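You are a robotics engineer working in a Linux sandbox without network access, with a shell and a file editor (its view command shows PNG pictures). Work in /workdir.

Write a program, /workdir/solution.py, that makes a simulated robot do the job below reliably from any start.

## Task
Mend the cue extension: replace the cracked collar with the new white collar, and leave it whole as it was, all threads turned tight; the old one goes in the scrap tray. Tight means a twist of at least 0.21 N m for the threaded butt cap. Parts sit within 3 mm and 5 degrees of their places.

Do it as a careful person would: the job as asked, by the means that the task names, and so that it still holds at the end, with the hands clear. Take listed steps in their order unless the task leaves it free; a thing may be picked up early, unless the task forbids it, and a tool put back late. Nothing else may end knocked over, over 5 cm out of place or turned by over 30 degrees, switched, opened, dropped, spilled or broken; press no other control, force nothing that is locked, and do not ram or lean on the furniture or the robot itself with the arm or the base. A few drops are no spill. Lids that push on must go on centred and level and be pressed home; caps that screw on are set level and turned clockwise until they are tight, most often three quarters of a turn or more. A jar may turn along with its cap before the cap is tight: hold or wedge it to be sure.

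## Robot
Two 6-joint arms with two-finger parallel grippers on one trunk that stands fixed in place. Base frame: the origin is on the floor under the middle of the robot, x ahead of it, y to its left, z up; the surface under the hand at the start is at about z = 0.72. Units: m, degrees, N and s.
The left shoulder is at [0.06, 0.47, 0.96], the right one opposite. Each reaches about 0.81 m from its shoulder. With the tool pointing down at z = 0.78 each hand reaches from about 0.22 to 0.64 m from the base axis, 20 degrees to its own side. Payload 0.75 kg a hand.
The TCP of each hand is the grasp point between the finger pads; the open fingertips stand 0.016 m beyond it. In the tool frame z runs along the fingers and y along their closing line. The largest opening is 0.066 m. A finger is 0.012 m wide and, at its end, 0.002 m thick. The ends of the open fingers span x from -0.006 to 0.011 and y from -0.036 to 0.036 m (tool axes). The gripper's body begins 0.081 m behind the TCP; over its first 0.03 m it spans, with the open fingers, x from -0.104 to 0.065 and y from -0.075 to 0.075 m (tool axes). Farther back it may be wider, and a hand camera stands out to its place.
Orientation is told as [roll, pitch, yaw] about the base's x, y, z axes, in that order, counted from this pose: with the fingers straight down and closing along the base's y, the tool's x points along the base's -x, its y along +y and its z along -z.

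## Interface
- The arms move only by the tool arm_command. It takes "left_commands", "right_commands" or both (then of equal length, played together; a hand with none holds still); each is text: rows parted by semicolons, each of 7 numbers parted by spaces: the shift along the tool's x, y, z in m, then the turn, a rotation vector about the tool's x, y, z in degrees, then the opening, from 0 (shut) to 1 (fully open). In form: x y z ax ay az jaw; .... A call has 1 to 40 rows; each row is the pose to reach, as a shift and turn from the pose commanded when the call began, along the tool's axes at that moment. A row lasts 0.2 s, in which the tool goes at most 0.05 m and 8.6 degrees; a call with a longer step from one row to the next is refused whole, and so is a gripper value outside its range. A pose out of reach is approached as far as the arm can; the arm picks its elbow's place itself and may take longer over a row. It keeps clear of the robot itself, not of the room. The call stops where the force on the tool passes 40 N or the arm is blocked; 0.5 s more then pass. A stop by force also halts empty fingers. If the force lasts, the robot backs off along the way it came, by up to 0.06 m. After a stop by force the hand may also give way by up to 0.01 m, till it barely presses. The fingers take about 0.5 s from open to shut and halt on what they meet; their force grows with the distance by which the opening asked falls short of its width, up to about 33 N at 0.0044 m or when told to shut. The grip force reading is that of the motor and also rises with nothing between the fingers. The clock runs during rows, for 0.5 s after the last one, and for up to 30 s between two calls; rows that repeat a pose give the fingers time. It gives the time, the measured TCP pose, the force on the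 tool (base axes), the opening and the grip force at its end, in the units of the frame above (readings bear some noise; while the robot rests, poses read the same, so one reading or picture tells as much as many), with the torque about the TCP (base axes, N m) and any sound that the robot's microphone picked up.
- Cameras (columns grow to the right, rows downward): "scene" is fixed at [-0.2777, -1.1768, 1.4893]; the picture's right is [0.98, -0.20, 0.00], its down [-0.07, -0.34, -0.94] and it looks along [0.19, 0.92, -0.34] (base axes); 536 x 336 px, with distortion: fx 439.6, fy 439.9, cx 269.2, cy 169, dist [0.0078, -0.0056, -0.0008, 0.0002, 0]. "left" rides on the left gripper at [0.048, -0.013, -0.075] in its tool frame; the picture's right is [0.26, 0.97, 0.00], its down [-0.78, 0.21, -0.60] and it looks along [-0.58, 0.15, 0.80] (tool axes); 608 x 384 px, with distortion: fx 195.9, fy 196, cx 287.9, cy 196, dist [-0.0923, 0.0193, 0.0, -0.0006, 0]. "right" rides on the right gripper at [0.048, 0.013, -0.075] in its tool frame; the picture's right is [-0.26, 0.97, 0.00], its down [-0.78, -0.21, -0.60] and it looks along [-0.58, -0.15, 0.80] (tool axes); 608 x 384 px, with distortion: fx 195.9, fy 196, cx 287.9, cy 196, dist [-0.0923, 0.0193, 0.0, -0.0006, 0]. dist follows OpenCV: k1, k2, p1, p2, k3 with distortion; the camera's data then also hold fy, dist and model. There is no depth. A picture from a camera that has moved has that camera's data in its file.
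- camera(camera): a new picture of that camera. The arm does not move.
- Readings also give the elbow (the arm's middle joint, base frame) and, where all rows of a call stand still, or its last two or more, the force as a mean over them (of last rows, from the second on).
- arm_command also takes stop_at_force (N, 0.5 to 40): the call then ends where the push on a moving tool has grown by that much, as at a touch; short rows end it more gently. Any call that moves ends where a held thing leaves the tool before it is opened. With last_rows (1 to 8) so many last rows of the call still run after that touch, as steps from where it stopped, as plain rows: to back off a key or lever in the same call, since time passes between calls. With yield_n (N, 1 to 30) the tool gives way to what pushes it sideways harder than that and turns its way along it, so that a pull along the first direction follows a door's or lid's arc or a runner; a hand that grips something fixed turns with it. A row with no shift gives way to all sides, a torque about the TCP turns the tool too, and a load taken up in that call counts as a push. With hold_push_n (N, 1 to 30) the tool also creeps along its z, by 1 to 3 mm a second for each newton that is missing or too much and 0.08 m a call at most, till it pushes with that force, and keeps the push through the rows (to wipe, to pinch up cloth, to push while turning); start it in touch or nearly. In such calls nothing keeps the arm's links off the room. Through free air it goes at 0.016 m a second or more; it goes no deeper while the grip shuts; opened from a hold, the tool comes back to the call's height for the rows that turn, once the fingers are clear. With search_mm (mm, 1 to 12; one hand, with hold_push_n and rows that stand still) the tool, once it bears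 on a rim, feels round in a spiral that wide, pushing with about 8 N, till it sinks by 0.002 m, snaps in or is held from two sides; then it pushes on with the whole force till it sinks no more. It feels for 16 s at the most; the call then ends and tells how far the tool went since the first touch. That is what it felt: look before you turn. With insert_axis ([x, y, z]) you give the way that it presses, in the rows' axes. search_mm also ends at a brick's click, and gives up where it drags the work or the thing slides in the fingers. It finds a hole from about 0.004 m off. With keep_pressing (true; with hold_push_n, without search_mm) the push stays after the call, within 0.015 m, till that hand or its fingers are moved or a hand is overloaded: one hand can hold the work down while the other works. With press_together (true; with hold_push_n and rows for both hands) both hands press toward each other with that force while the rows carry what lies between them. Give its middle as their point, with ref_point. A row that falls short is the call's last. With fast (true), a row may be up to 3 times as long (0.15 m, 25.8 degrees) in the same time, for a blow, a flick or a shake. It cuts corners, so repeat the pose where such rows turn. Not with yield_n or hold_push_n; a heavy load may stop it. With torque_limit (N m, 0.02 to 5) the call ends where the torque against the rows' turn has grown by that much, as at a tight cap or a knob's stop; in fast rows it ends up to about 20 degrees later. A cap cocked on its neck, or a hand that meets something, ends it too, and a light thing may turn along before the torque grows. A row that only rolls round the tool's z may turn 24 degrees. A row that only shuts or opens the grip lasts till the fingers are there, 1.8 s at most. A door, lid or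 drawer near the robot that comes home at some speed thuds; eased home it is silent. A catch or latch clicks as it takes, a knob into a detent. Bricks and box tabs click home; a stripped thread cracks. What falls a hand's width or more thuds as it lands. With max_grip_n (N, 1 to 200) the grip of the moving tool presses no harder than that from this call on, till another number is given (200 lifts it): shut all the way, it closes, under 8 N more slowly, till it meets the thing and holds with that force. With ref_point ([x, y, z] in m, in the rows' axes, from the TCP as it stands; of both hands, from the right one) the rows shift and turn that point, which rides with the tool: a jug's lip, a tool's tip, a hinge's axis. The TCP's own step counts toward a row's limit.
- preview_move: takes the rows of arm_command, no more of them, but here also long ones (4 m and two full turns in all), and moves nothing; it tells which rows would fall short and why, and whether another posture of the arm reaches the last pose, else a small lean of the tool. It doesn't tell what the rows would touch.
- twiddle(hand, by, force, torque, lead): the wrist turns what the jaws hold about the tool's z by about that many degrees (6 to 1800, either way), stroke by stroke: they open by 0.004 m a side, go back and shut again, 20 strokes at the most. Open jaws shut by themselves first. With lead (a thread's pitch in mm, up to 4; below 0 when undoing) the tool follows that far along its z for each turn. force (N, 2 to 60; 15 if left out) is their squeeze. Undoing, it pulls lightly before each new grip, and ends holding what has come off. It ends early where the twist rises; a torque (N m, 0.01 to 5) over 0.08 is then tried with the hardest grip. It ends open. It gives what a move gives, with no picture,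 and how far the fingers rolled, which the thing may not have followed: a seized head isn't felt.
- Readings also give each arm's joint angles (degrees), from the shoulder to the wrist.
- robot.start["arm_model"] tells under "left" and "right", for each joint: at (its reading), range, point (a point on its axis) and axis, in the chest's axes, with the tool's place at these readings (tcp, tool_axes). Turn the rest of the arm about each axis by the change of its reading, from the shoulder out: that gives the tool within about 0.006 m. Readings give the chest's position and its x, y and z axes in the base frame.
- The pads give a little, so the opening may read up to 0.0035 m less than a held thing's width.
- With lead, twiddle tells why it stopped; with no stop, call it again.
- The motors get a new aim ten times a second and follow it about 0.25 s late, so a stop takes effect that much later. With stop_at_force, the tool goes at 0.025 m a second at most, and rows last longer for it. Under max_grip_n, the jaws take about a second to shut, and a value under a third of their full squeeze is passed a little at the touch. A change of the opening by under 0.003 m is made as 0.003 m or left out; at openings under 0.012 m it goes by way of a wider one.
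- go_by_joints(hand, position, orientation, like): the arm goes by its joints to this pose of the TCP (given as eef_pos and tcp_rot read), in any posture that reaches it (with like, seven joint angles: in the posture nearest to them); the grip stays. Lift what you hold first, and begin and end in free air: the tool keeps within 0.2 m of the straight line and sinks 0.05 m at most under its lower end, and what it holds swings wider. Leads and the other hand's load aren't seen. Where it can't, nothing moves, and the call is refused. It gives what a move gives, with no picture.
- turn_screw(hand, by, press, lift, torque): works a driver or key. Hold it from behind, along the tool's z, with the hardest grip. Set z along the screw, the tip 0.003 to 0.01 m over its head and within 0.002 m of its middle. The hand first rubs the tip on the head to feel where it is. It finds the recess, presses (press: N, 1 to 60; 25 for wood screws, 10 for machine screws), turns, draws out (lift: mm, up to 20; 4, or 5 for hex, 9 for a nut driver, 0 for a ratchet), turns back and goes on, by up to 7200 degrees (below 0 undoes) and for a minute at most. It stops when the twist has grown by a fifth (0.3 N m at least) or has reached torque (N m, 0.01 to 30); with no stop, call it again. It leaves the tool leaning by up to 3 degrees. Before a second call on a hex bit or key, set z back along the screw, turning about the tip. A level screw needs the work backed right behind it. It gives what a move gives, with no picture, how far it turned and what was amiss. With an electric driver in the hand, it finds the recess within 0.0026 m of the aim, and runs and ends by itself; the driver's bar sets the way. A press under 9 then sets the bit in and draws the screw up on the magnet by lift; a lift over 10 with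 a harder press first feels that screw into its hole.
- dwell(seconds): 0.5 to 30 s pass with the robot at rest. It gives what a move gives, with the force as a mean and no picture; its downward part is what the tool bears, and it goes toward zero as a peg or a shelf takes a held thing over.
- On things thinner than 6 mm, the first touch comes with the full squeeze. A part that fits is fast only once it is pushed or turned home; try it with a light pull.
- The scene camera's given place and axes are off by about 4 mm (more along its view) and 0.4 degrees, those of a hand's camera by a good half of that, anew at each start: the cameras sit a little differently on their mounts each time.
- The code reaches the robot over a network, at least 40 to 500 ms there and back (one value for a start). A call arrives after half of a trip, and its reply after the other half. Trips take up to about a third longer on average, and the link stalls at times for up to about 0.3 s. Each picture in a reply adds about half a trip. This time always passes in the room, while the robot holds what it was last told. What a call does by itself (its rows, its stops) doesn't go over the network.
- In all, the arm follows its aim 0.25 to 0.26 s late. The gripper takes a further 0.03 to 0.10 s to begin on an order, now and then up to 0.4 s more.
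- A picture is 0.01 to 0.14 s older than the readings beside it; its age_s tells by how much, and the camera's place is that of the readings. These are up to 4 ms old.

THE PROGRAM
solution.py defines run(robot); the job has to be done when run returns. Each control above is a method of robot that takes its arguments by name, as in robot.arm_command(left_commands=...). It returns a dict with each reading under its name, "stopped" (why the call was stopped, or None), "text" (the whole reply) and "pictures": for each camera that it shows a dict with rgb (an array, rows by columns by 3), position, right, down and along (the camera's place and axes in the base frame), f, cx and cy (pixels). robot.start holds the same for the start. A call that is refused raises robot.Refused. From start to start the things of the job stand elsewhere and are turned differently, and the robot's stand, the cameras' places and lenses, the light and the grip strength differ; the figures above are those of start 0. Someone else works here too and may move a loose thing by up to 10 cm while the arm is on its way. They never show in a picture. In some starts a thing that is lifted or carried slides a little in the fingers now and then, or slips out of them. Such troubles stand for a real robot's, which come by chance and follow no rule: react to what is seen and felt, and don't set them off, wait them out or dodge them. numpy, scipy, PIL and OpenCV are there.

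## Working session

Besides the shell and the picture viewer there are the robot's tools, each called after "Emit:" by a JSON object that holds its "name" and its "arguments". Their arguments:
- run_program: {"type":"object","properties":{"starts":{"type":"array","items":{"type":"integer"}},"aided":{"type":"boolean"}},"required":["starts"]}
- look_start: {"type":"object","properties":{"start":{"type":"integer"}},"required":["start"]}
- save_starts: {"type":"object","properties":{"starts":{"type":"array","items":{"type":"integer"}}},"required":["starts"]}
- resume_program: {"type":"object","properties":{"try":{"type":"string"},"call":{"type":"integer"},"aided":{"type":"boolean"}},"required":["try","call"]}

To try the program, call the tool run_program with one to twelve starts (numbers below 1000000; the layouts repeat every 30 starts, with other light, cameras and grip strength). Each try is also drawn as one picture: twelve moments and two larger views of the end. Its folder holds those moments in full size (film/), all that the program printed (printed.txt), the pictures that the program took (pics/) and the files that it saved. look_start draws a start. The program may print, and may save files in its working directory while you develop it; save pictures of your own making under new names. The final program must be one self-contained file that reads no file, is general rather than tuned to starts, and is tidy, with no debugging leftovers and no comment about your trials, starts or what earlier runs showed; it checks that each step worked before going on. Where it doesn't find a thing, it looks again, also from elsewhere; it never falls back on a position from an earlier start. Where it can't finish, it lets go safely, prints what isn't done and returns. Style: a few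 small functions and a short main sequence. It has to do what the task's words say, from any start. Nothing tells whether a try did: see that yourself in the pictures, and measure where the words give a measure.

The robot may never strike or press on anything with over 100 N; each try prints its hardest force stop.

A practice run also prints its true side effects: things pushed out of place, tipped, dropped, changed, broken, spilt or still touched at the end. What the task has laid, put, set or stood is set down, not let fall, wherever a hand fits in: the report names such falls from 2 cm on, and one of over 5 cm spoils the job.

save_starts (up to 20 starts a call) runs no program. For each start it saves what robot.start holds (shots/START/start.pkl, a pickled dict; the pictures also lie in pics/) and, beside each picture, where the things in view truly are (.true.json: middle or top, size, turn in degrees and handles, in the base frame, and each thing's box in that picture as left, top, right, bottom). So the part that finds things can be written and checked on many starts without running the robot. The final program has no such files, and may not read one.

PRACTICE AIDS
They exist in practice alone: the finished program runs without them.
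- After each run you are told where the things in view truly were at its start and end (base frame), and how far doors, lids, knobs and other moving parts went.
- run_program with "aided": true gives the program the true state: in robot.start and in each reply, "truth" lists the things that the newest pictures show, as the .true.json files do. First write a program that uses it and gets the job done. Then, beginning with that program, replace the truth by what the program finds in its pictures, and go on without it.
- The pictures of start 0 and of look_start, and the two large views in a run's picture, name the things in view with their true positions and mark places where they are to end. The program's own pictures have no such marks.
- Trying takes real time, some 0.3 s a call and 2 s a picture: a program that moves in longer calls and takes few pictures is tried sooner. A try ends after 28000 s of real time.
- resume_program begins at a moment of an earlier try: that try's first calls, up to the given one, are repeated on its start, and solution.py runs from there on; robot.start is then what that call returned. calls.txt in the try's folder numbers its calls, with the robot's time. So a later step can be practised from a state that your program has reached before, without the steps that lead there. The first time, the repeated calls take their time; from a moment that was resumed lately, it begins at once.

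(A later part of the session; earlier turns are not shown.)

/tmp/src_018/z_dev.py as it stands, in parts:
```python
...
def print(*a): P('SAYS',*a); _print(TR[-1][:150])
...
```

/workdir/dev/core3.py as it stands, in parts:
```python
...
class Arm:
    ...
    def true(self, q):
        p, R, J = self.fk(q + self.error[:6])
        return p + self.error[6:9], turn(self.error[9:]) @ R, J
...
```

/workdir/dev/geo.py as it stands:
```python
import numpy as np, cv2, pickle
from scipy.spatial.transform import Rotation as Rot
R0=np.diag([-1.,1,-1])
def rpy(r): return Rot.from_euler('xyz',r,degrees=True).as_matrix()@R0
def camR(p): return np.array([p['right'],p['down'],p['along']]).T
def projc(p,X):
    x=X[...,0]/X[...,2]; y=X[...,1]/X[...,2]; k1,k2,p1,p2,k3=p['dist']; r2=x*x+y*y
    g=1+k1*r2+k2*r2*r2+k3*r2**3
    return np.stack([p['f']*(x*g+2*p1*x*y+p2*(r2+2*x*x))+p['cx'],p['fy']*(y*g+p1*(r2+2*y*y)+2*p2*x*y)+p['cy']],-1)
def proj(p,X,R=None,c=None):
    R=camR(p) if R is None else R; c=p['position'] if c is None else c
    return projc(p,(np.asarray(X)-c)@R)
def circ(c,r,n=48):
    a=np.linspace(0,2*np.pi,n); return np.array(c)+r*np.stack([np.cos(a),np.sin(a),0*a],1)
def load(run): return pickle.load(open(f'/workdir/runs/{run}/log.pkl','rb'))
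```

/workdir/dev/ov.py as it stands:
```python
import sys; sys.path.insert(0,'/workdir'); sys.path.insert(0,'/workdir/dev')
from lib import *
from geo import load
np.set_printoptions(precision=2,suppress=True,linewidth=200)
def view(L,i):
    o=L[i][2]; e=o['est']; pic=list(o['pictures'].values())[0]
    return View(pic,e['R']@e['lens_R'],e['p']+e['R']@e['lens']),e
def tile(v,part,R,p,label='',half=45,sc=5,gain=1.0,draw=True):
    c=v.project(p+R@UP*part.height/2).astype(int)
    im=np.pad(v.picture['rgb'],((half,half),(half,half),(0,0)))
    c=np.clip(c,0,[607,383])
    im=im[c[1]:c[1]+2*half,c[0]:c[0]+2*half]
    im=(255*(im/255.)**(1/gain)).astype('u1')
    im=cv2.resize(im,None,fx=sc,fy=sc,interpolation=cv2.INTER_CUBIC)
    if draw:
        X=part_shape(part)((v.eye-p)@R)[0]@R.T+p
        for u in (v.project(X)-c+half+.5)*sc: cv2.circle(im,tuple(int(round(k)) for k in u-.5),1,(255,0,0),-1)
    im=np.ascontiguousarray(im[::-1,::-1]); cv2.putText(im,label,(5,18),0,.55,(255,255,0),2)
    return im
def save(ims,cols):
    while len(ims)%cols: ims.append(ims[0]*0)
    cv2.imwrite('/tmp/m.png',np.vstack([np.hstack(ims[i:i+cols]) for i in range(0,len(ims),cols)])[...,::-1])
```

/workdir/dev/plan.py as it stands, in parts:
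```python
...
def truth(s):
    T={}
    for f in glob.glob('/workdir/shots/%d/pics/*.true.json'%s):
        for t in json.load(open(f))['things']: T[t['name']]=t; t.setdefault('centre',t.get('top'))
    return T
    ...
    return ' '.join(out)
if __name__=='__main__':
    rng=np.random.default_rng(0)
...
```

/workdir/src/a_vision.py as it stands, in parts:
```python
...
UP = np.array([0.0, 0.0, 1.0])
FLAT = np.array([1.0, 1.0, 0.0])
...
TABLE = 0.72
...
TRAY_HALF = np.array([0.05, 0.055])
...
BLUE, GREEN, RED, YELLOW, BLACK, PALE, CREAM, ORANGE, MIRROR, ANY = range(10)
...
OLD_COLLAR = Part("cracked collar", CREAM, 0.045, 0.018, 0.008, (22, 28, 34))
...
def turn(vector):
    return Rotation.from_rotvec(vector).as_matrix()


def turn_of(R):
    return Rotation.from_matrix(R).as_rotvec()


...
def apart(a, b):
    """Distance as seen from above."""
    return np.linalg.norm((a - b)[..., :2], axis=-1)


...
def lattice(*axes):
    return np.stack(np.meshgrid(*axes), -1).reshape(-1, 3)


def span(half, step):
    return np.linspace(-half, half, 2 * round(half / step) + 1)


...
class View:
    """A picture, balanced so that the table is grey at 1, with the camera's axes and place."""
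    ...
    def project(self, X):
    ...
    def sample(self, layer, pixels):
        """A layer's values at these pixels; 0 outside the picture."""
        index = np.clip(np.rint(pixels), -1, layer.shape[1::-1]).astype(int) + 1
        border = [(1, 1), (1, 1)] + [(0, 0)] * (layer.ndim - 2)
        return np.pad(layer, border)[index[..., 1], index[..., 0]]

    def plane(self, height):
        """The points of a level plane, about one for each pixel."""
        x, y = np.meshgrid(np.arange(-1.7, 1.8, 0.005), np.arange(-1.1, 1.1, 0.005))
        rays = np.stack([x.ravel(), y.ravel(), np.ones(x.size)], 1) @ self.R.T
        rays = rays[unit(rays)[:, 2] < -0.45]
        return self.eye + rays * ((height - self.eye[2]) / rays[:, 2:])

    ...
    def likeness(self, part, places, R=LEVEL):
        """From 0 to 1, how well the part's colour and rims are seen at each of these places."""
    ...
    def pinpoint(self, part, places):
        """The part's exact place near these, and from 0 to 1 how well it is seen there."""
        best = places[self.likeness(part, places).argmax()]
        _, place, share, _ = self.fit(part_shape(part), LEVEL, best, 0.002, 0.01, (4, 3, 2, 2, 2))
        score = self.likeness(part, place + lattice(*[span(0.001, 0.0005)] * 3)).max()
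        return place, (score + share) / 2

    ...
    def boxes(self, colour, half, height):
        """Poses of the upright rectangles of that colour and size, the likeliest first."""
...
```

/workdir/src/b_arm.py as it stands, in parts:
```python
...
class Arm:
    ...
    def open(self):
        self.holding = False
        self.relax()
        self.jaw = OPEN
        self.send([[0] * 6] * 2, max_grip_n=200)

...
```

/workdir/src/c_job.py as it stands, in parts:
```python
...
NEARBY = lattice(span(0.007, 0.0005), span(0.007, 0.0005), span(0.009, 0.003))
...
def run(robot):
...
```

View /tmp/m1.png

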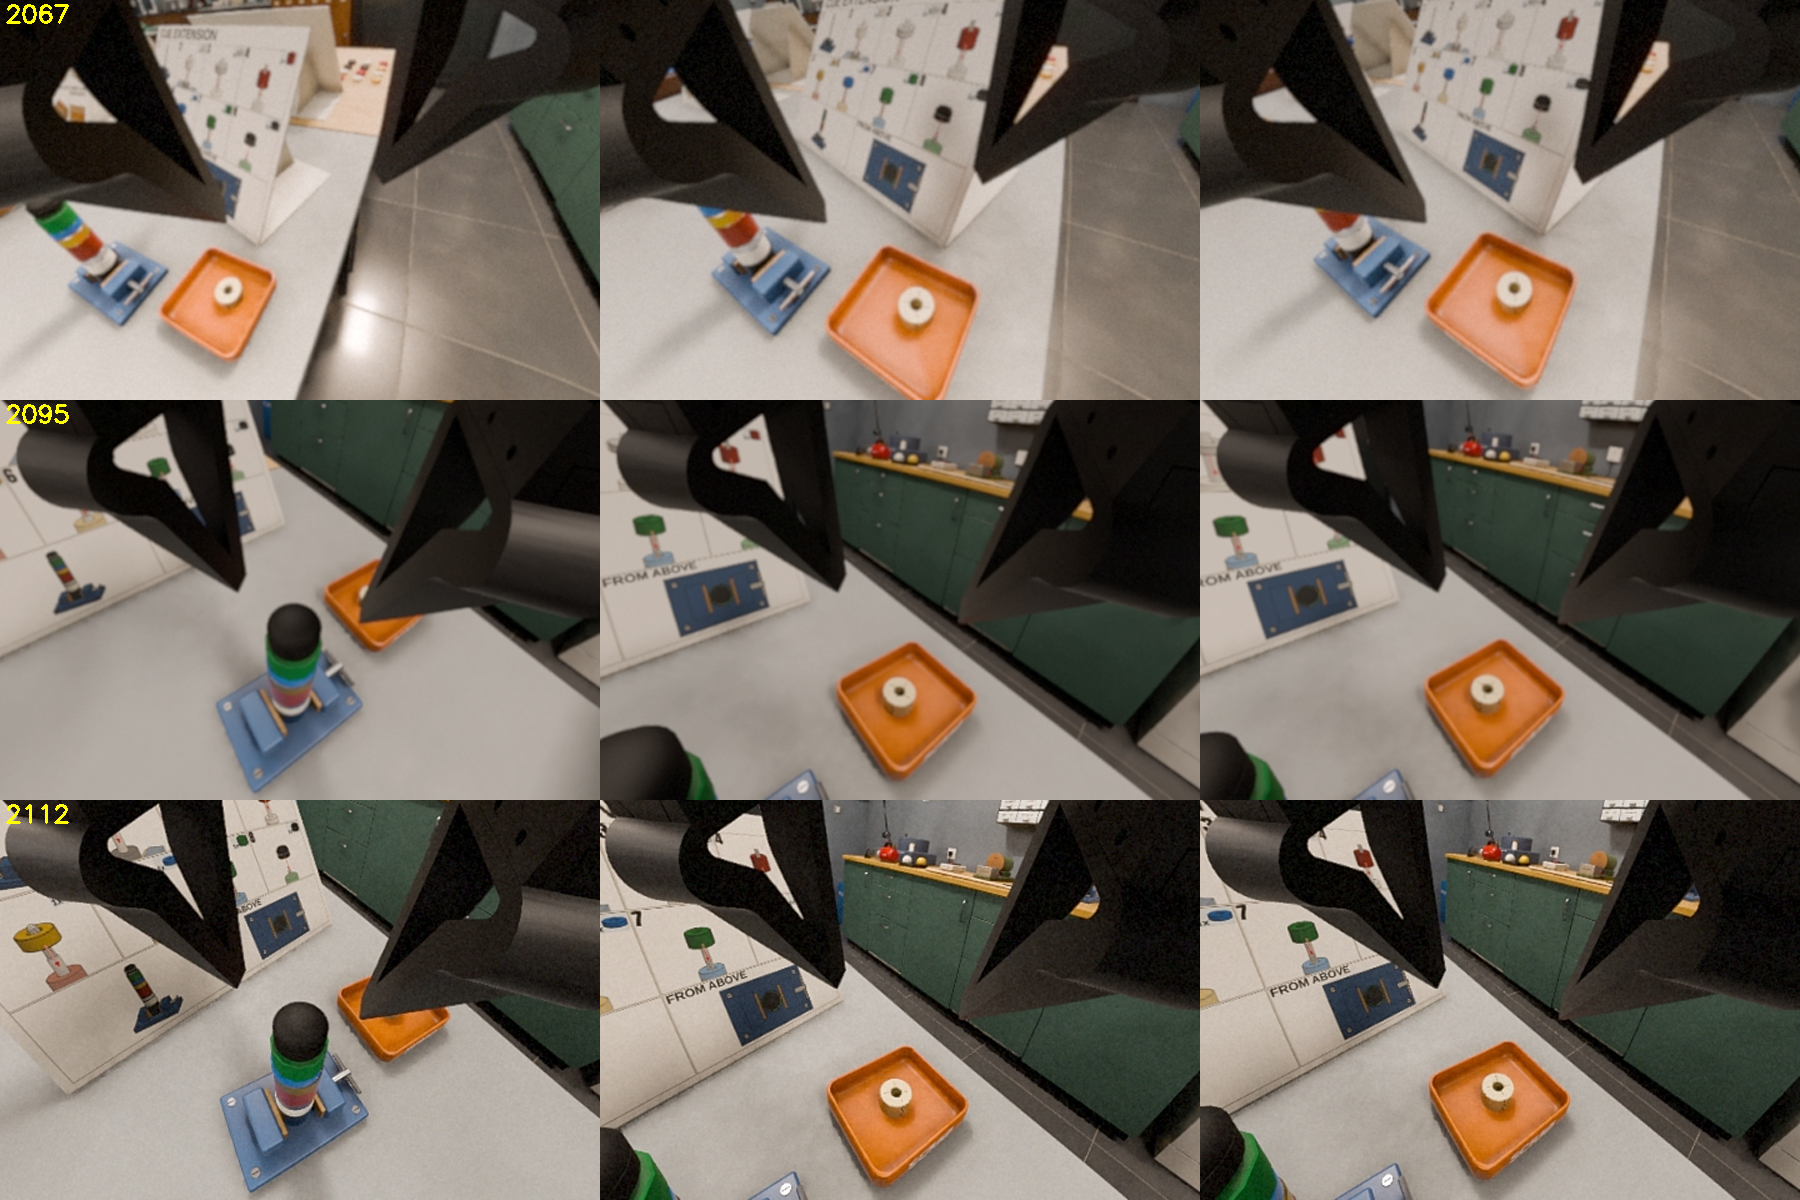

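View /tmp/m2.png

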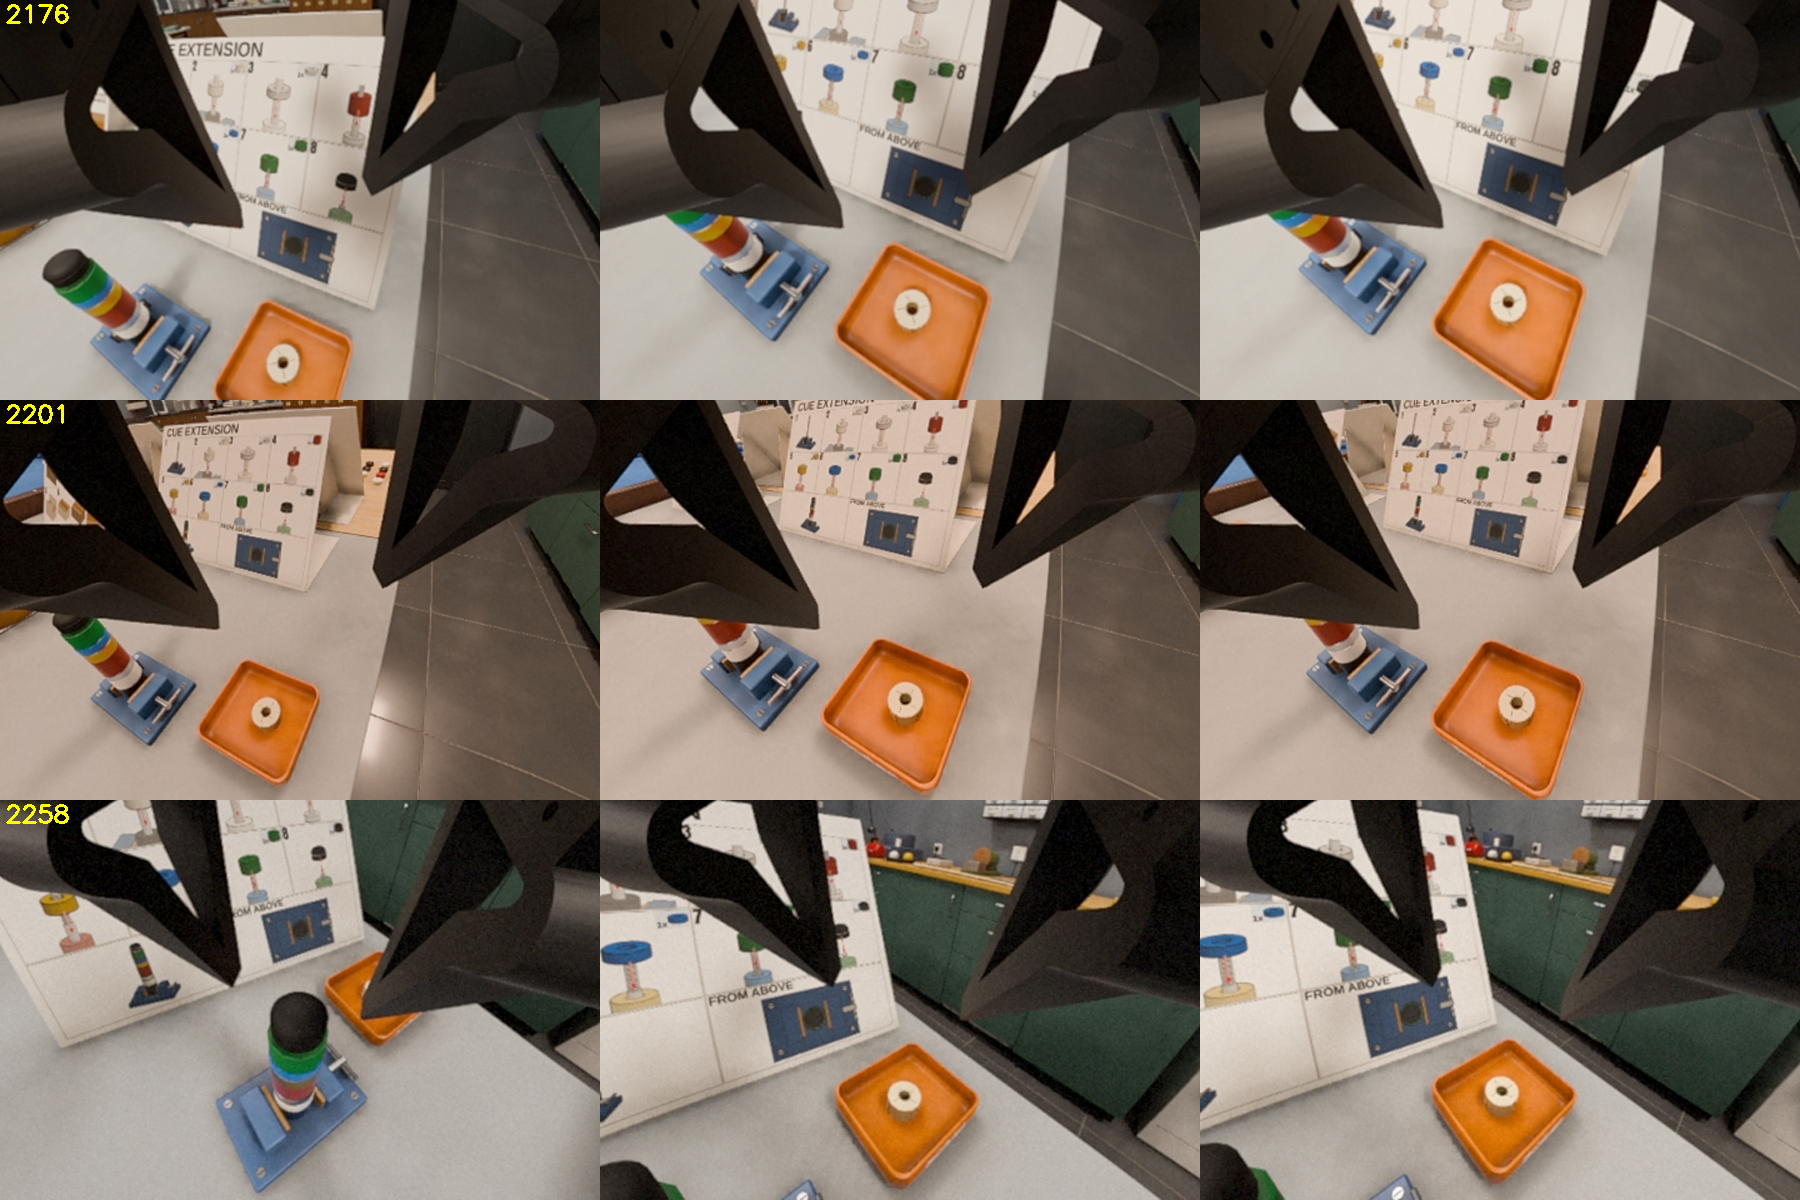

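```bash
cd /workdir; cat > dev/seq.py <<'E'
import sys,glob,cv2,numpy as np
d='/workdir/runs/'+sys.argv[1]; lo,hi,cols=map(int,sys.argv[2:5])
n=lambda f:int(f.split('/')[-1].split('_')[0])
P=[f for f in sorted(glob.glob(d+'/pics/*.png'),key=n) if lo<=n(f)<=hi]; ims=[]
for f in P:
    im=np.ascontiguousarray(cv2.imread(f)[::-1,::-1]); im=cv2.resize((255*(im/255.)**.75).astype('u1')[90:,110:530],None,fx=.7,fy=.7,interpolation=cv2.INTER_AREA)
    cv2.putText(im,f.split('/')[-1][:5],(4,16),0,.55,(0,255,255),2); ims.append(im)
while len(ims)%cols: ims.append(ims[0]*0)
cv2.imwrite('/tmp/m.png',np.vstack([np.hstack(ims[i:i+cols]) for i in range(0,len(ims),cols)])); print(len(P))
E
ls runs/019_start2067/pics | grep png | sort -n | tr '\n' ' ' | sed 's/.png//g; s/_left/l/g; s/_right/r/g'; echo; python3 dev/seq.py 019_start2067 225 400 7
```

```text
000l 000r 000_scene 005l 008l 009l 010l 012l 015l 017l 020l 022l 025l 027l 030l 032l 036l 038l 042l 044l 047l 061l 063l 068l 080l 091l 102l 112l 120l 122l 136l 138l 142l 144l 149l 151l 162l 164l 168l 170l 173l 175l 188l 190l 193l 195l 201l 203l 205l 217l 220l 223l 225l 228l 230l 243l 246l 248l 251l 253l 259l 261l 263l 264l 277l 280l 283l 285l 292l 296l 298l 299l 312l 315r 316r 318r 319r 321r 323r 327l 329l 331l 333l 335l 338l 342l 344l 346l 348l 351l 353l 358l 361l 363l 373l 375l 379l 381l 385l 388l 394l 403l 405l 408l 410l 413l 416l 418l 428l 430l 433l 435l 440l 443l 447l 456l 458l 461l 463l 467l 471l 474l 482l 484l 487l 489l 494l 498l 504l 514l 518l 529l 540l 551l 560l 575l 578l 580l 583l 585l 589l 592l 594l 606l 608l 622l 624l 627r 631l 633l 635l 637l 639l 641l 643l 646l 648l 653l 656l 658l 659l 672l 675r 677r 679r 
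49
```

View /tmp/m.png

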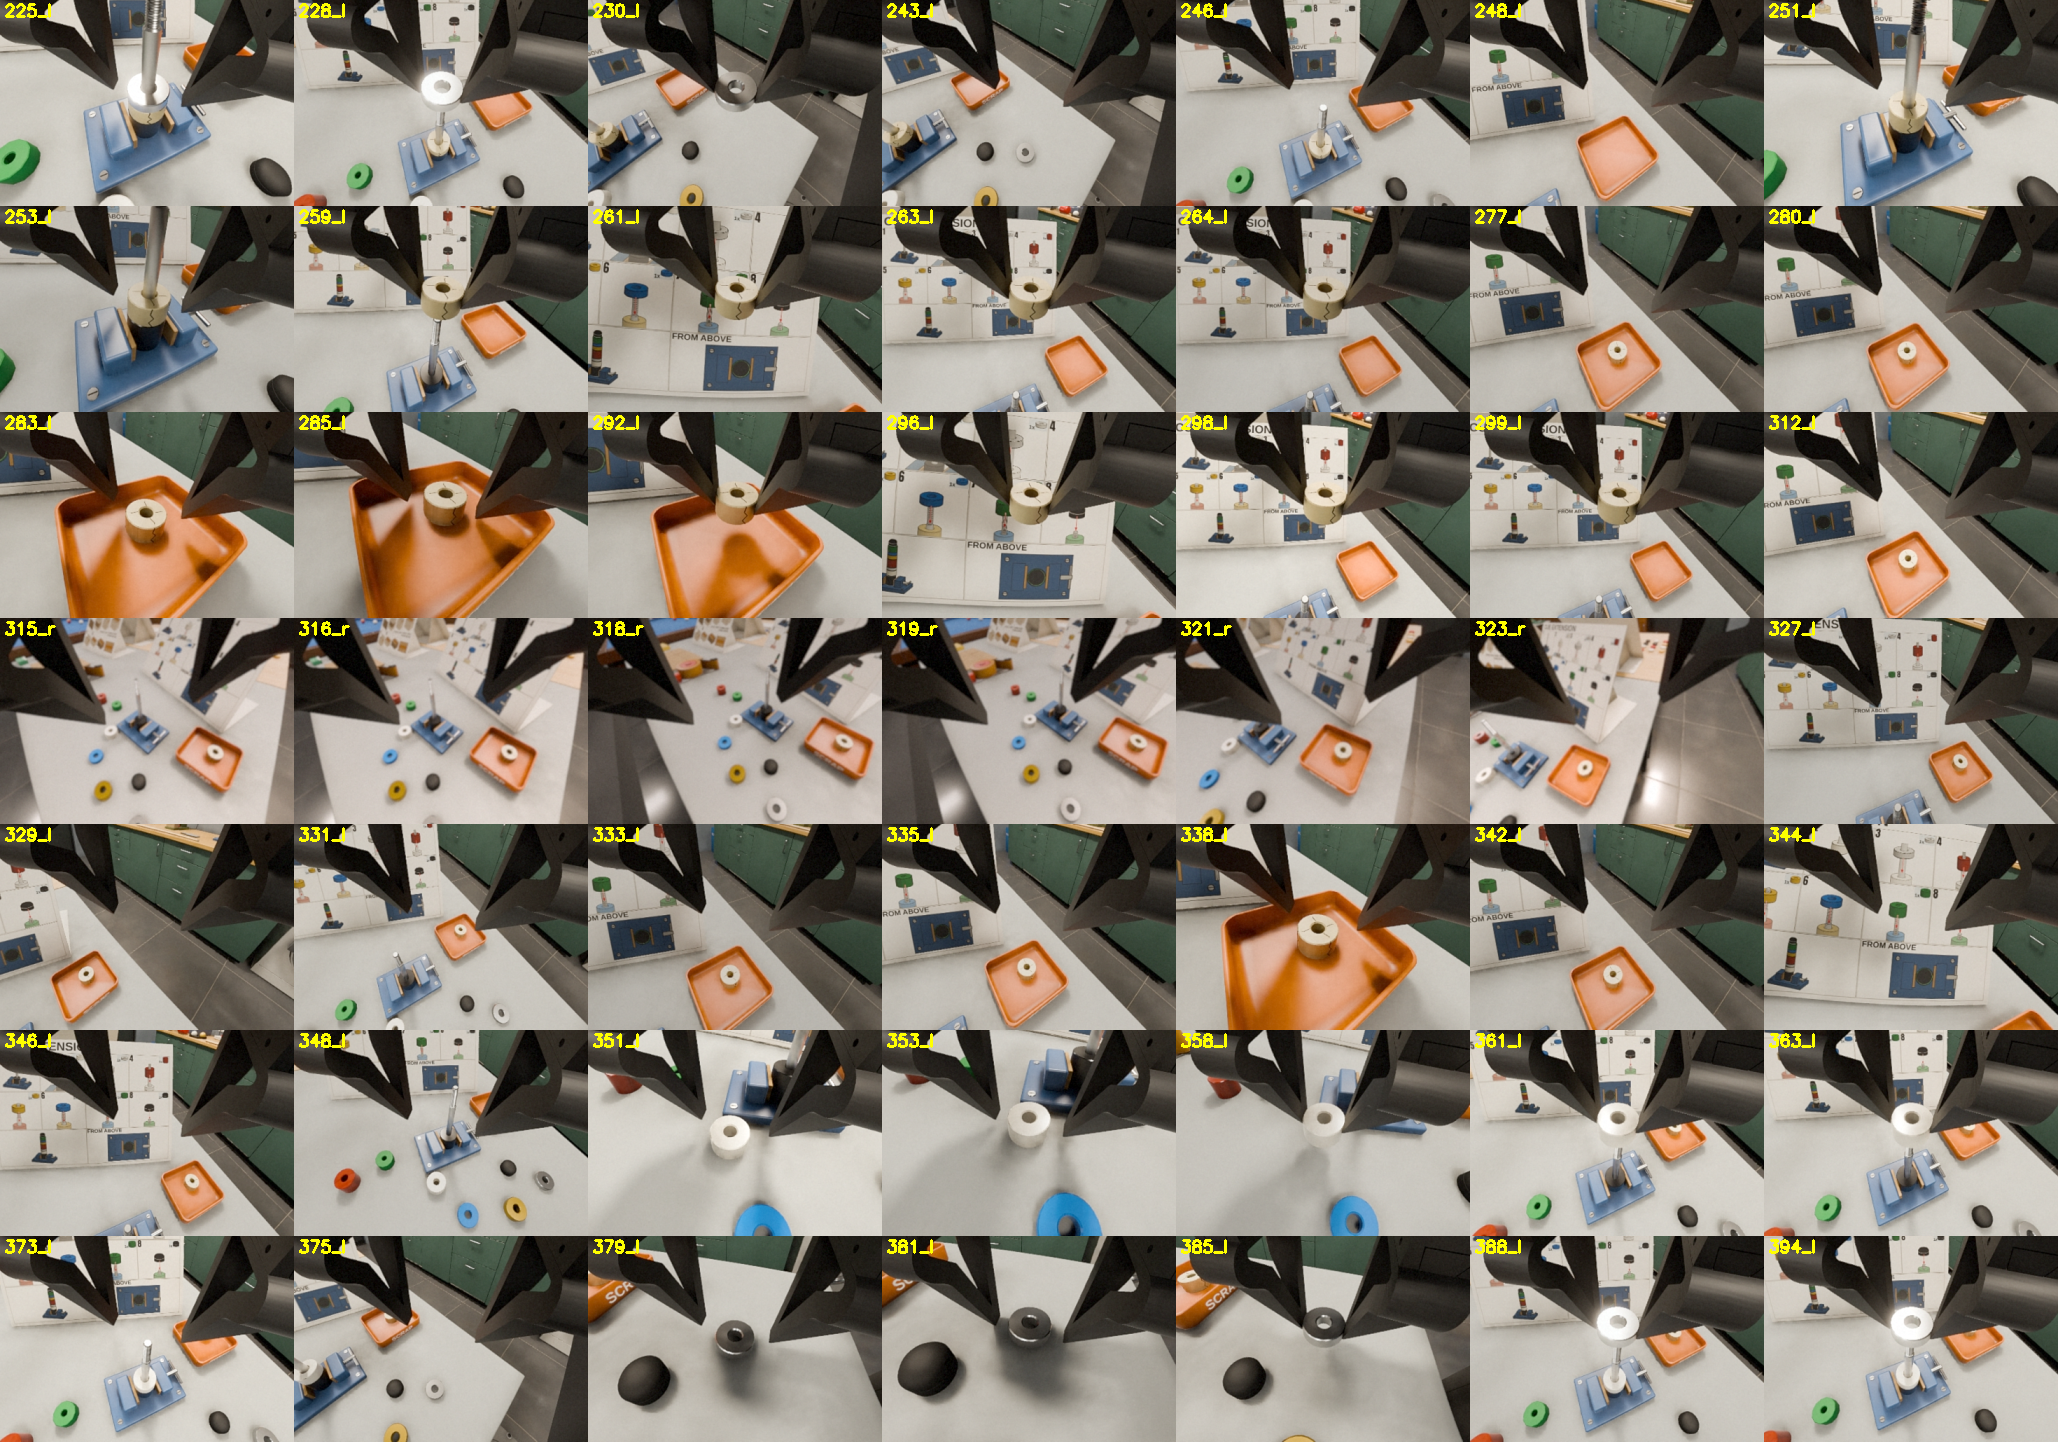

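```bash
cd /workdir; cat runs/019_start2067/pics/248_left.json | tr -d '\n ' | cut -c1-500; echo; cat > dev/raw.py <<'E'
import sys; sys.path.insert(0,'/workdir/dev')
from ov import *
import json,glob
def raw(f):
    j=json.load(open(f[:-4]+'.json')); pic=dict(j); pic['rgb']=cv2.imread(f)[...,::-1].copy()
    R=turn(turn_of(np.array([j['right'],j['down'],j['along']]).T))
    return View(pic,R,np.array(j['position'])-TABLE*UP)
def pics(run): return sorted([f for f in glob.glob('/workdir/runs/%s/pics/*.png'%run) if 'scene' not in f],key=lambda f:int(f.split('/')[-1].split('_')[0]))
E
python3 - <<'E'
import sys; sys.path.insert(0,'/workdir/dev')
from raw import *
for f in pics('019_start2067'):
    n=int(f.split('/')[-1].split('_')[0])
    if n not in (25,27,248,263,277,280,298,312,321,333,335,342,346,677,679): continue
    v=raw(f); h,s,val=cv2.split(cv2.cvtColor(v.image,cv2.COLOR_RGB2HSV))
    b=v.boxes(ORANGE,TRAY_HALF,.014)
    px=v.project(np.array([.505,0,.004])+lattice(span(.035,.005),span(.035,.005),0))
    H,S,V=(v.sample(x,px) for x in (h,s,val))
    pl=v.plane(.018)-.018*UP; pl=pl[apart(pl,np.array([.51,0,0]))<.07]
    q=v.pinpoint(OLD_COLLAR,pl[v.likeness(OLD_COLLAR,pl).argmax()]+NEARBY) if len(pl) else (np.zeros(3),0)
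    print(n,[(p[:2]*1e3).round().tolist() for R,p in b],'tray hsv',np.percentile(H,[25,75]).round(),np.percentile(S,[25,75]),np.median(V).round(2),'collar',q[0]*1e3,'%.2f'%q[1])
E
```

```text
{"position":[0.4271,0.0759,0.9732],"right":[0.4884,0.8574,-0.162],"down":[0.5624,-0.1674,0.8097],"along":[0.6672,-0.4866,-0.5639],"f":195.9,"cx":287.9,"cy":196.0,"fy":196.0,"dist":[-0.0923,0.0193,0.0,-0.0006,0],"model":"radial","age_s":0.118}

25 [] tray hsv [19. 24.] [0.47 0.66] 1.16 collar [485.97  19.36   3.59] 0.42
27 [] tray hsv [17. 24.] [0.32 0.54] 1.19 collar [489.72  59.14  -0.53] 0.15
248 [[648.0, 104.0]] tray hsv [15. 18.] [0.37 0.5 ] 1.24 collar [566.76  38.22   5.01] 0.22
263 [] tray hsv [17. 21.] [0.46 0.61] 1.24 collar [488.17  22.17  -9.89] 0.29
277 [[648.0, 104.0]] tray hsv [18. 23.] [0.4  0.64] 1.2 collar [512.43 -17.6   -5.66] 0.56
280 [[648.0, 104.0]] tray hsv [18. 23.] [0.4  0.66] 1.2 collar [511.96 -17.59  -6.08] 0.58
298 [] tray hsv [17. 21.] [0.44 0.61] 1.24 collar [467.92  17.82  -9.75] 0.35
312 [[644.0, 100.0]] tray hsv [17. 23.] [0.4  0.66] 1.2 collar [509.98 -19.12  -2.49] 0.74
321 [[500.0, -8.0]] tray hsv [18. 24.] [0.41 0.73] 1.17 collar [513.93 -14.42  -8.02] 0.56
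333 [[644.0, 104.0]] tray hsv [18. 23.] [0.4  0.66] 1.19 collar [510.35 -20.16  -4.82] 0.68
335 [[644.0, 104.0]] tray hsv [17. 23.] [0.39 0.64] 1.2 collar [500.14 -18.44  -5.57] 0.33
342 [[644.0, 100.0]] tray hsv [17. 23.] [0.4  0.66] 1.19 collar [511.09 -20.65  -5.2 ] 0.37
346 [[504.0, -24.0]] tray hsv [19. 24.] [0.53 0.71] 1.2 collar [515.29 -33.41  -1.55] 0.67
677 [[500.0, 0.0]] tray hsv [19. 25.] [0.45 0.77] 1.23 collar [509.35  -7.45  -8.18] 0.69
679 [[500.0, 0.0]] tray hsv [19. 25.] [0.46 0.81] 1.21 collar [509.58  -8.29  -7.26] 0.70
```

```bash
cd /workdir; cat > /tmp/tb.py <<'E'
import sys; sys.path.insert(0,'/workdir/dev')
from raw import *
import pickle,os
from multiprocessing import Pool
cv2.setNumThreads(1)
TR={}
for s in range(30):
    for f in glob.glob('/workdir/shots/%d/pics/*.true.json'%s):
        T=json.load(open(f)); T=T if isinstance(T,list) else T.get('things',T)
        for t in T:
            if 'tray' in t['name'] and 'centre' in t: TR[s]=np.array(t['centre'])*FLAT
VAR=[(12,33,.6),(10,30,.45),(10,30,.33),(10,28,.33),(10,28,.25)]
IN=lattice(span(.044,.004),span(.048,.004),.014)
def one(run):
    tray=TR[int(run.split('start')[1])%30]; out=[]; P=pics(run)
    near=[f for f in P if apart(np.array(json.load(open(f[:-4]+'.json'))['position']),tray)<.14]
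    for f in sorted(set(P[2:11]+near[:12]+P[20::25])):
        v=raw(f); h,s,val=cv2.split(cv2.cvtColor(v.image,cv2.COLOR_RGB2HSV)); row=[]
        vis=v.sample(1-v.colours[...,BLACK],v.project(tray+IN)).mean()
        for a,b,c in VAR:
            v.colours[...,ORANGE]=(h>a)&(h<b)&(s>c)&(val>.4)
            row.append([(float(apart(p,tray)),float(v.sample(v.colours[...,ORANGE],v.project(p+IN@R.T)).mean()),(p[:2]*1e3).round().tolist()) for R,p in v.boxes(ORANGE,TRAY_HALF,.014)])
        out.append((run,f.split('/')[-1][:5],float(vis),float(v.eye[2]),row))
    return out
if __name__=='__main__':
    runs=[os.path.basename(d) for d in sorted(glob.glob('/workdir/runs/01[6-9]*'))]
    with Pool(2) as p: R=sum(p.map(one,runs),[])
    pickle.dump(R,open('/tmp/tb.pkl','wb'))
    R=[r for r in R if r[3]>.2]
    for k,var in enumerate(VAR):
        for need in (0,.5,.65):
            F=[(r,[b for b in r[4][k] if b[1]>need][:1]) for r in R]
            print(var,need,'clear n',sum(r[2]>.9 for r in R),'hit',sum(bool(b) and b[0][0]<.06 for r,b in F if r[2]>.9),'all hits',sum(bool(b) and b[0][0]<.06 for r,b in F),'false',sum(bool(b) and b[0][0]>=.06 for r,b in F))
E
time OMP_NUM_THREADS=1 OPENBLAS_NUM_THREADS=1 python3 /tmp/tb.py
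```

```text
multiprocessing.pool.RemoteTraceback: 
"""
Traceback (most recent call last):
  File "/tmp/tb.py", line 15, in one
    tray=TR[int(run.split('start')[1])%30]; out=[]; P=pics(run)
         ~~^^^^^^^^^^^^^^^^^^^^^^^^^^^^^^^
KeyError: 23
"""

The above exception was the direct cause of the following exception:

Traceback (most recent call last):
  File "/tmp/tb.py", line 27, in <module>
    with Pool(2) as p: R=sum(p.map(one,runs),[])
                             ~~~~~^^^^^^^^^^
KeyError: 23

real	3m29.601s
user	6m25.397s
sys	0m1.663s
```

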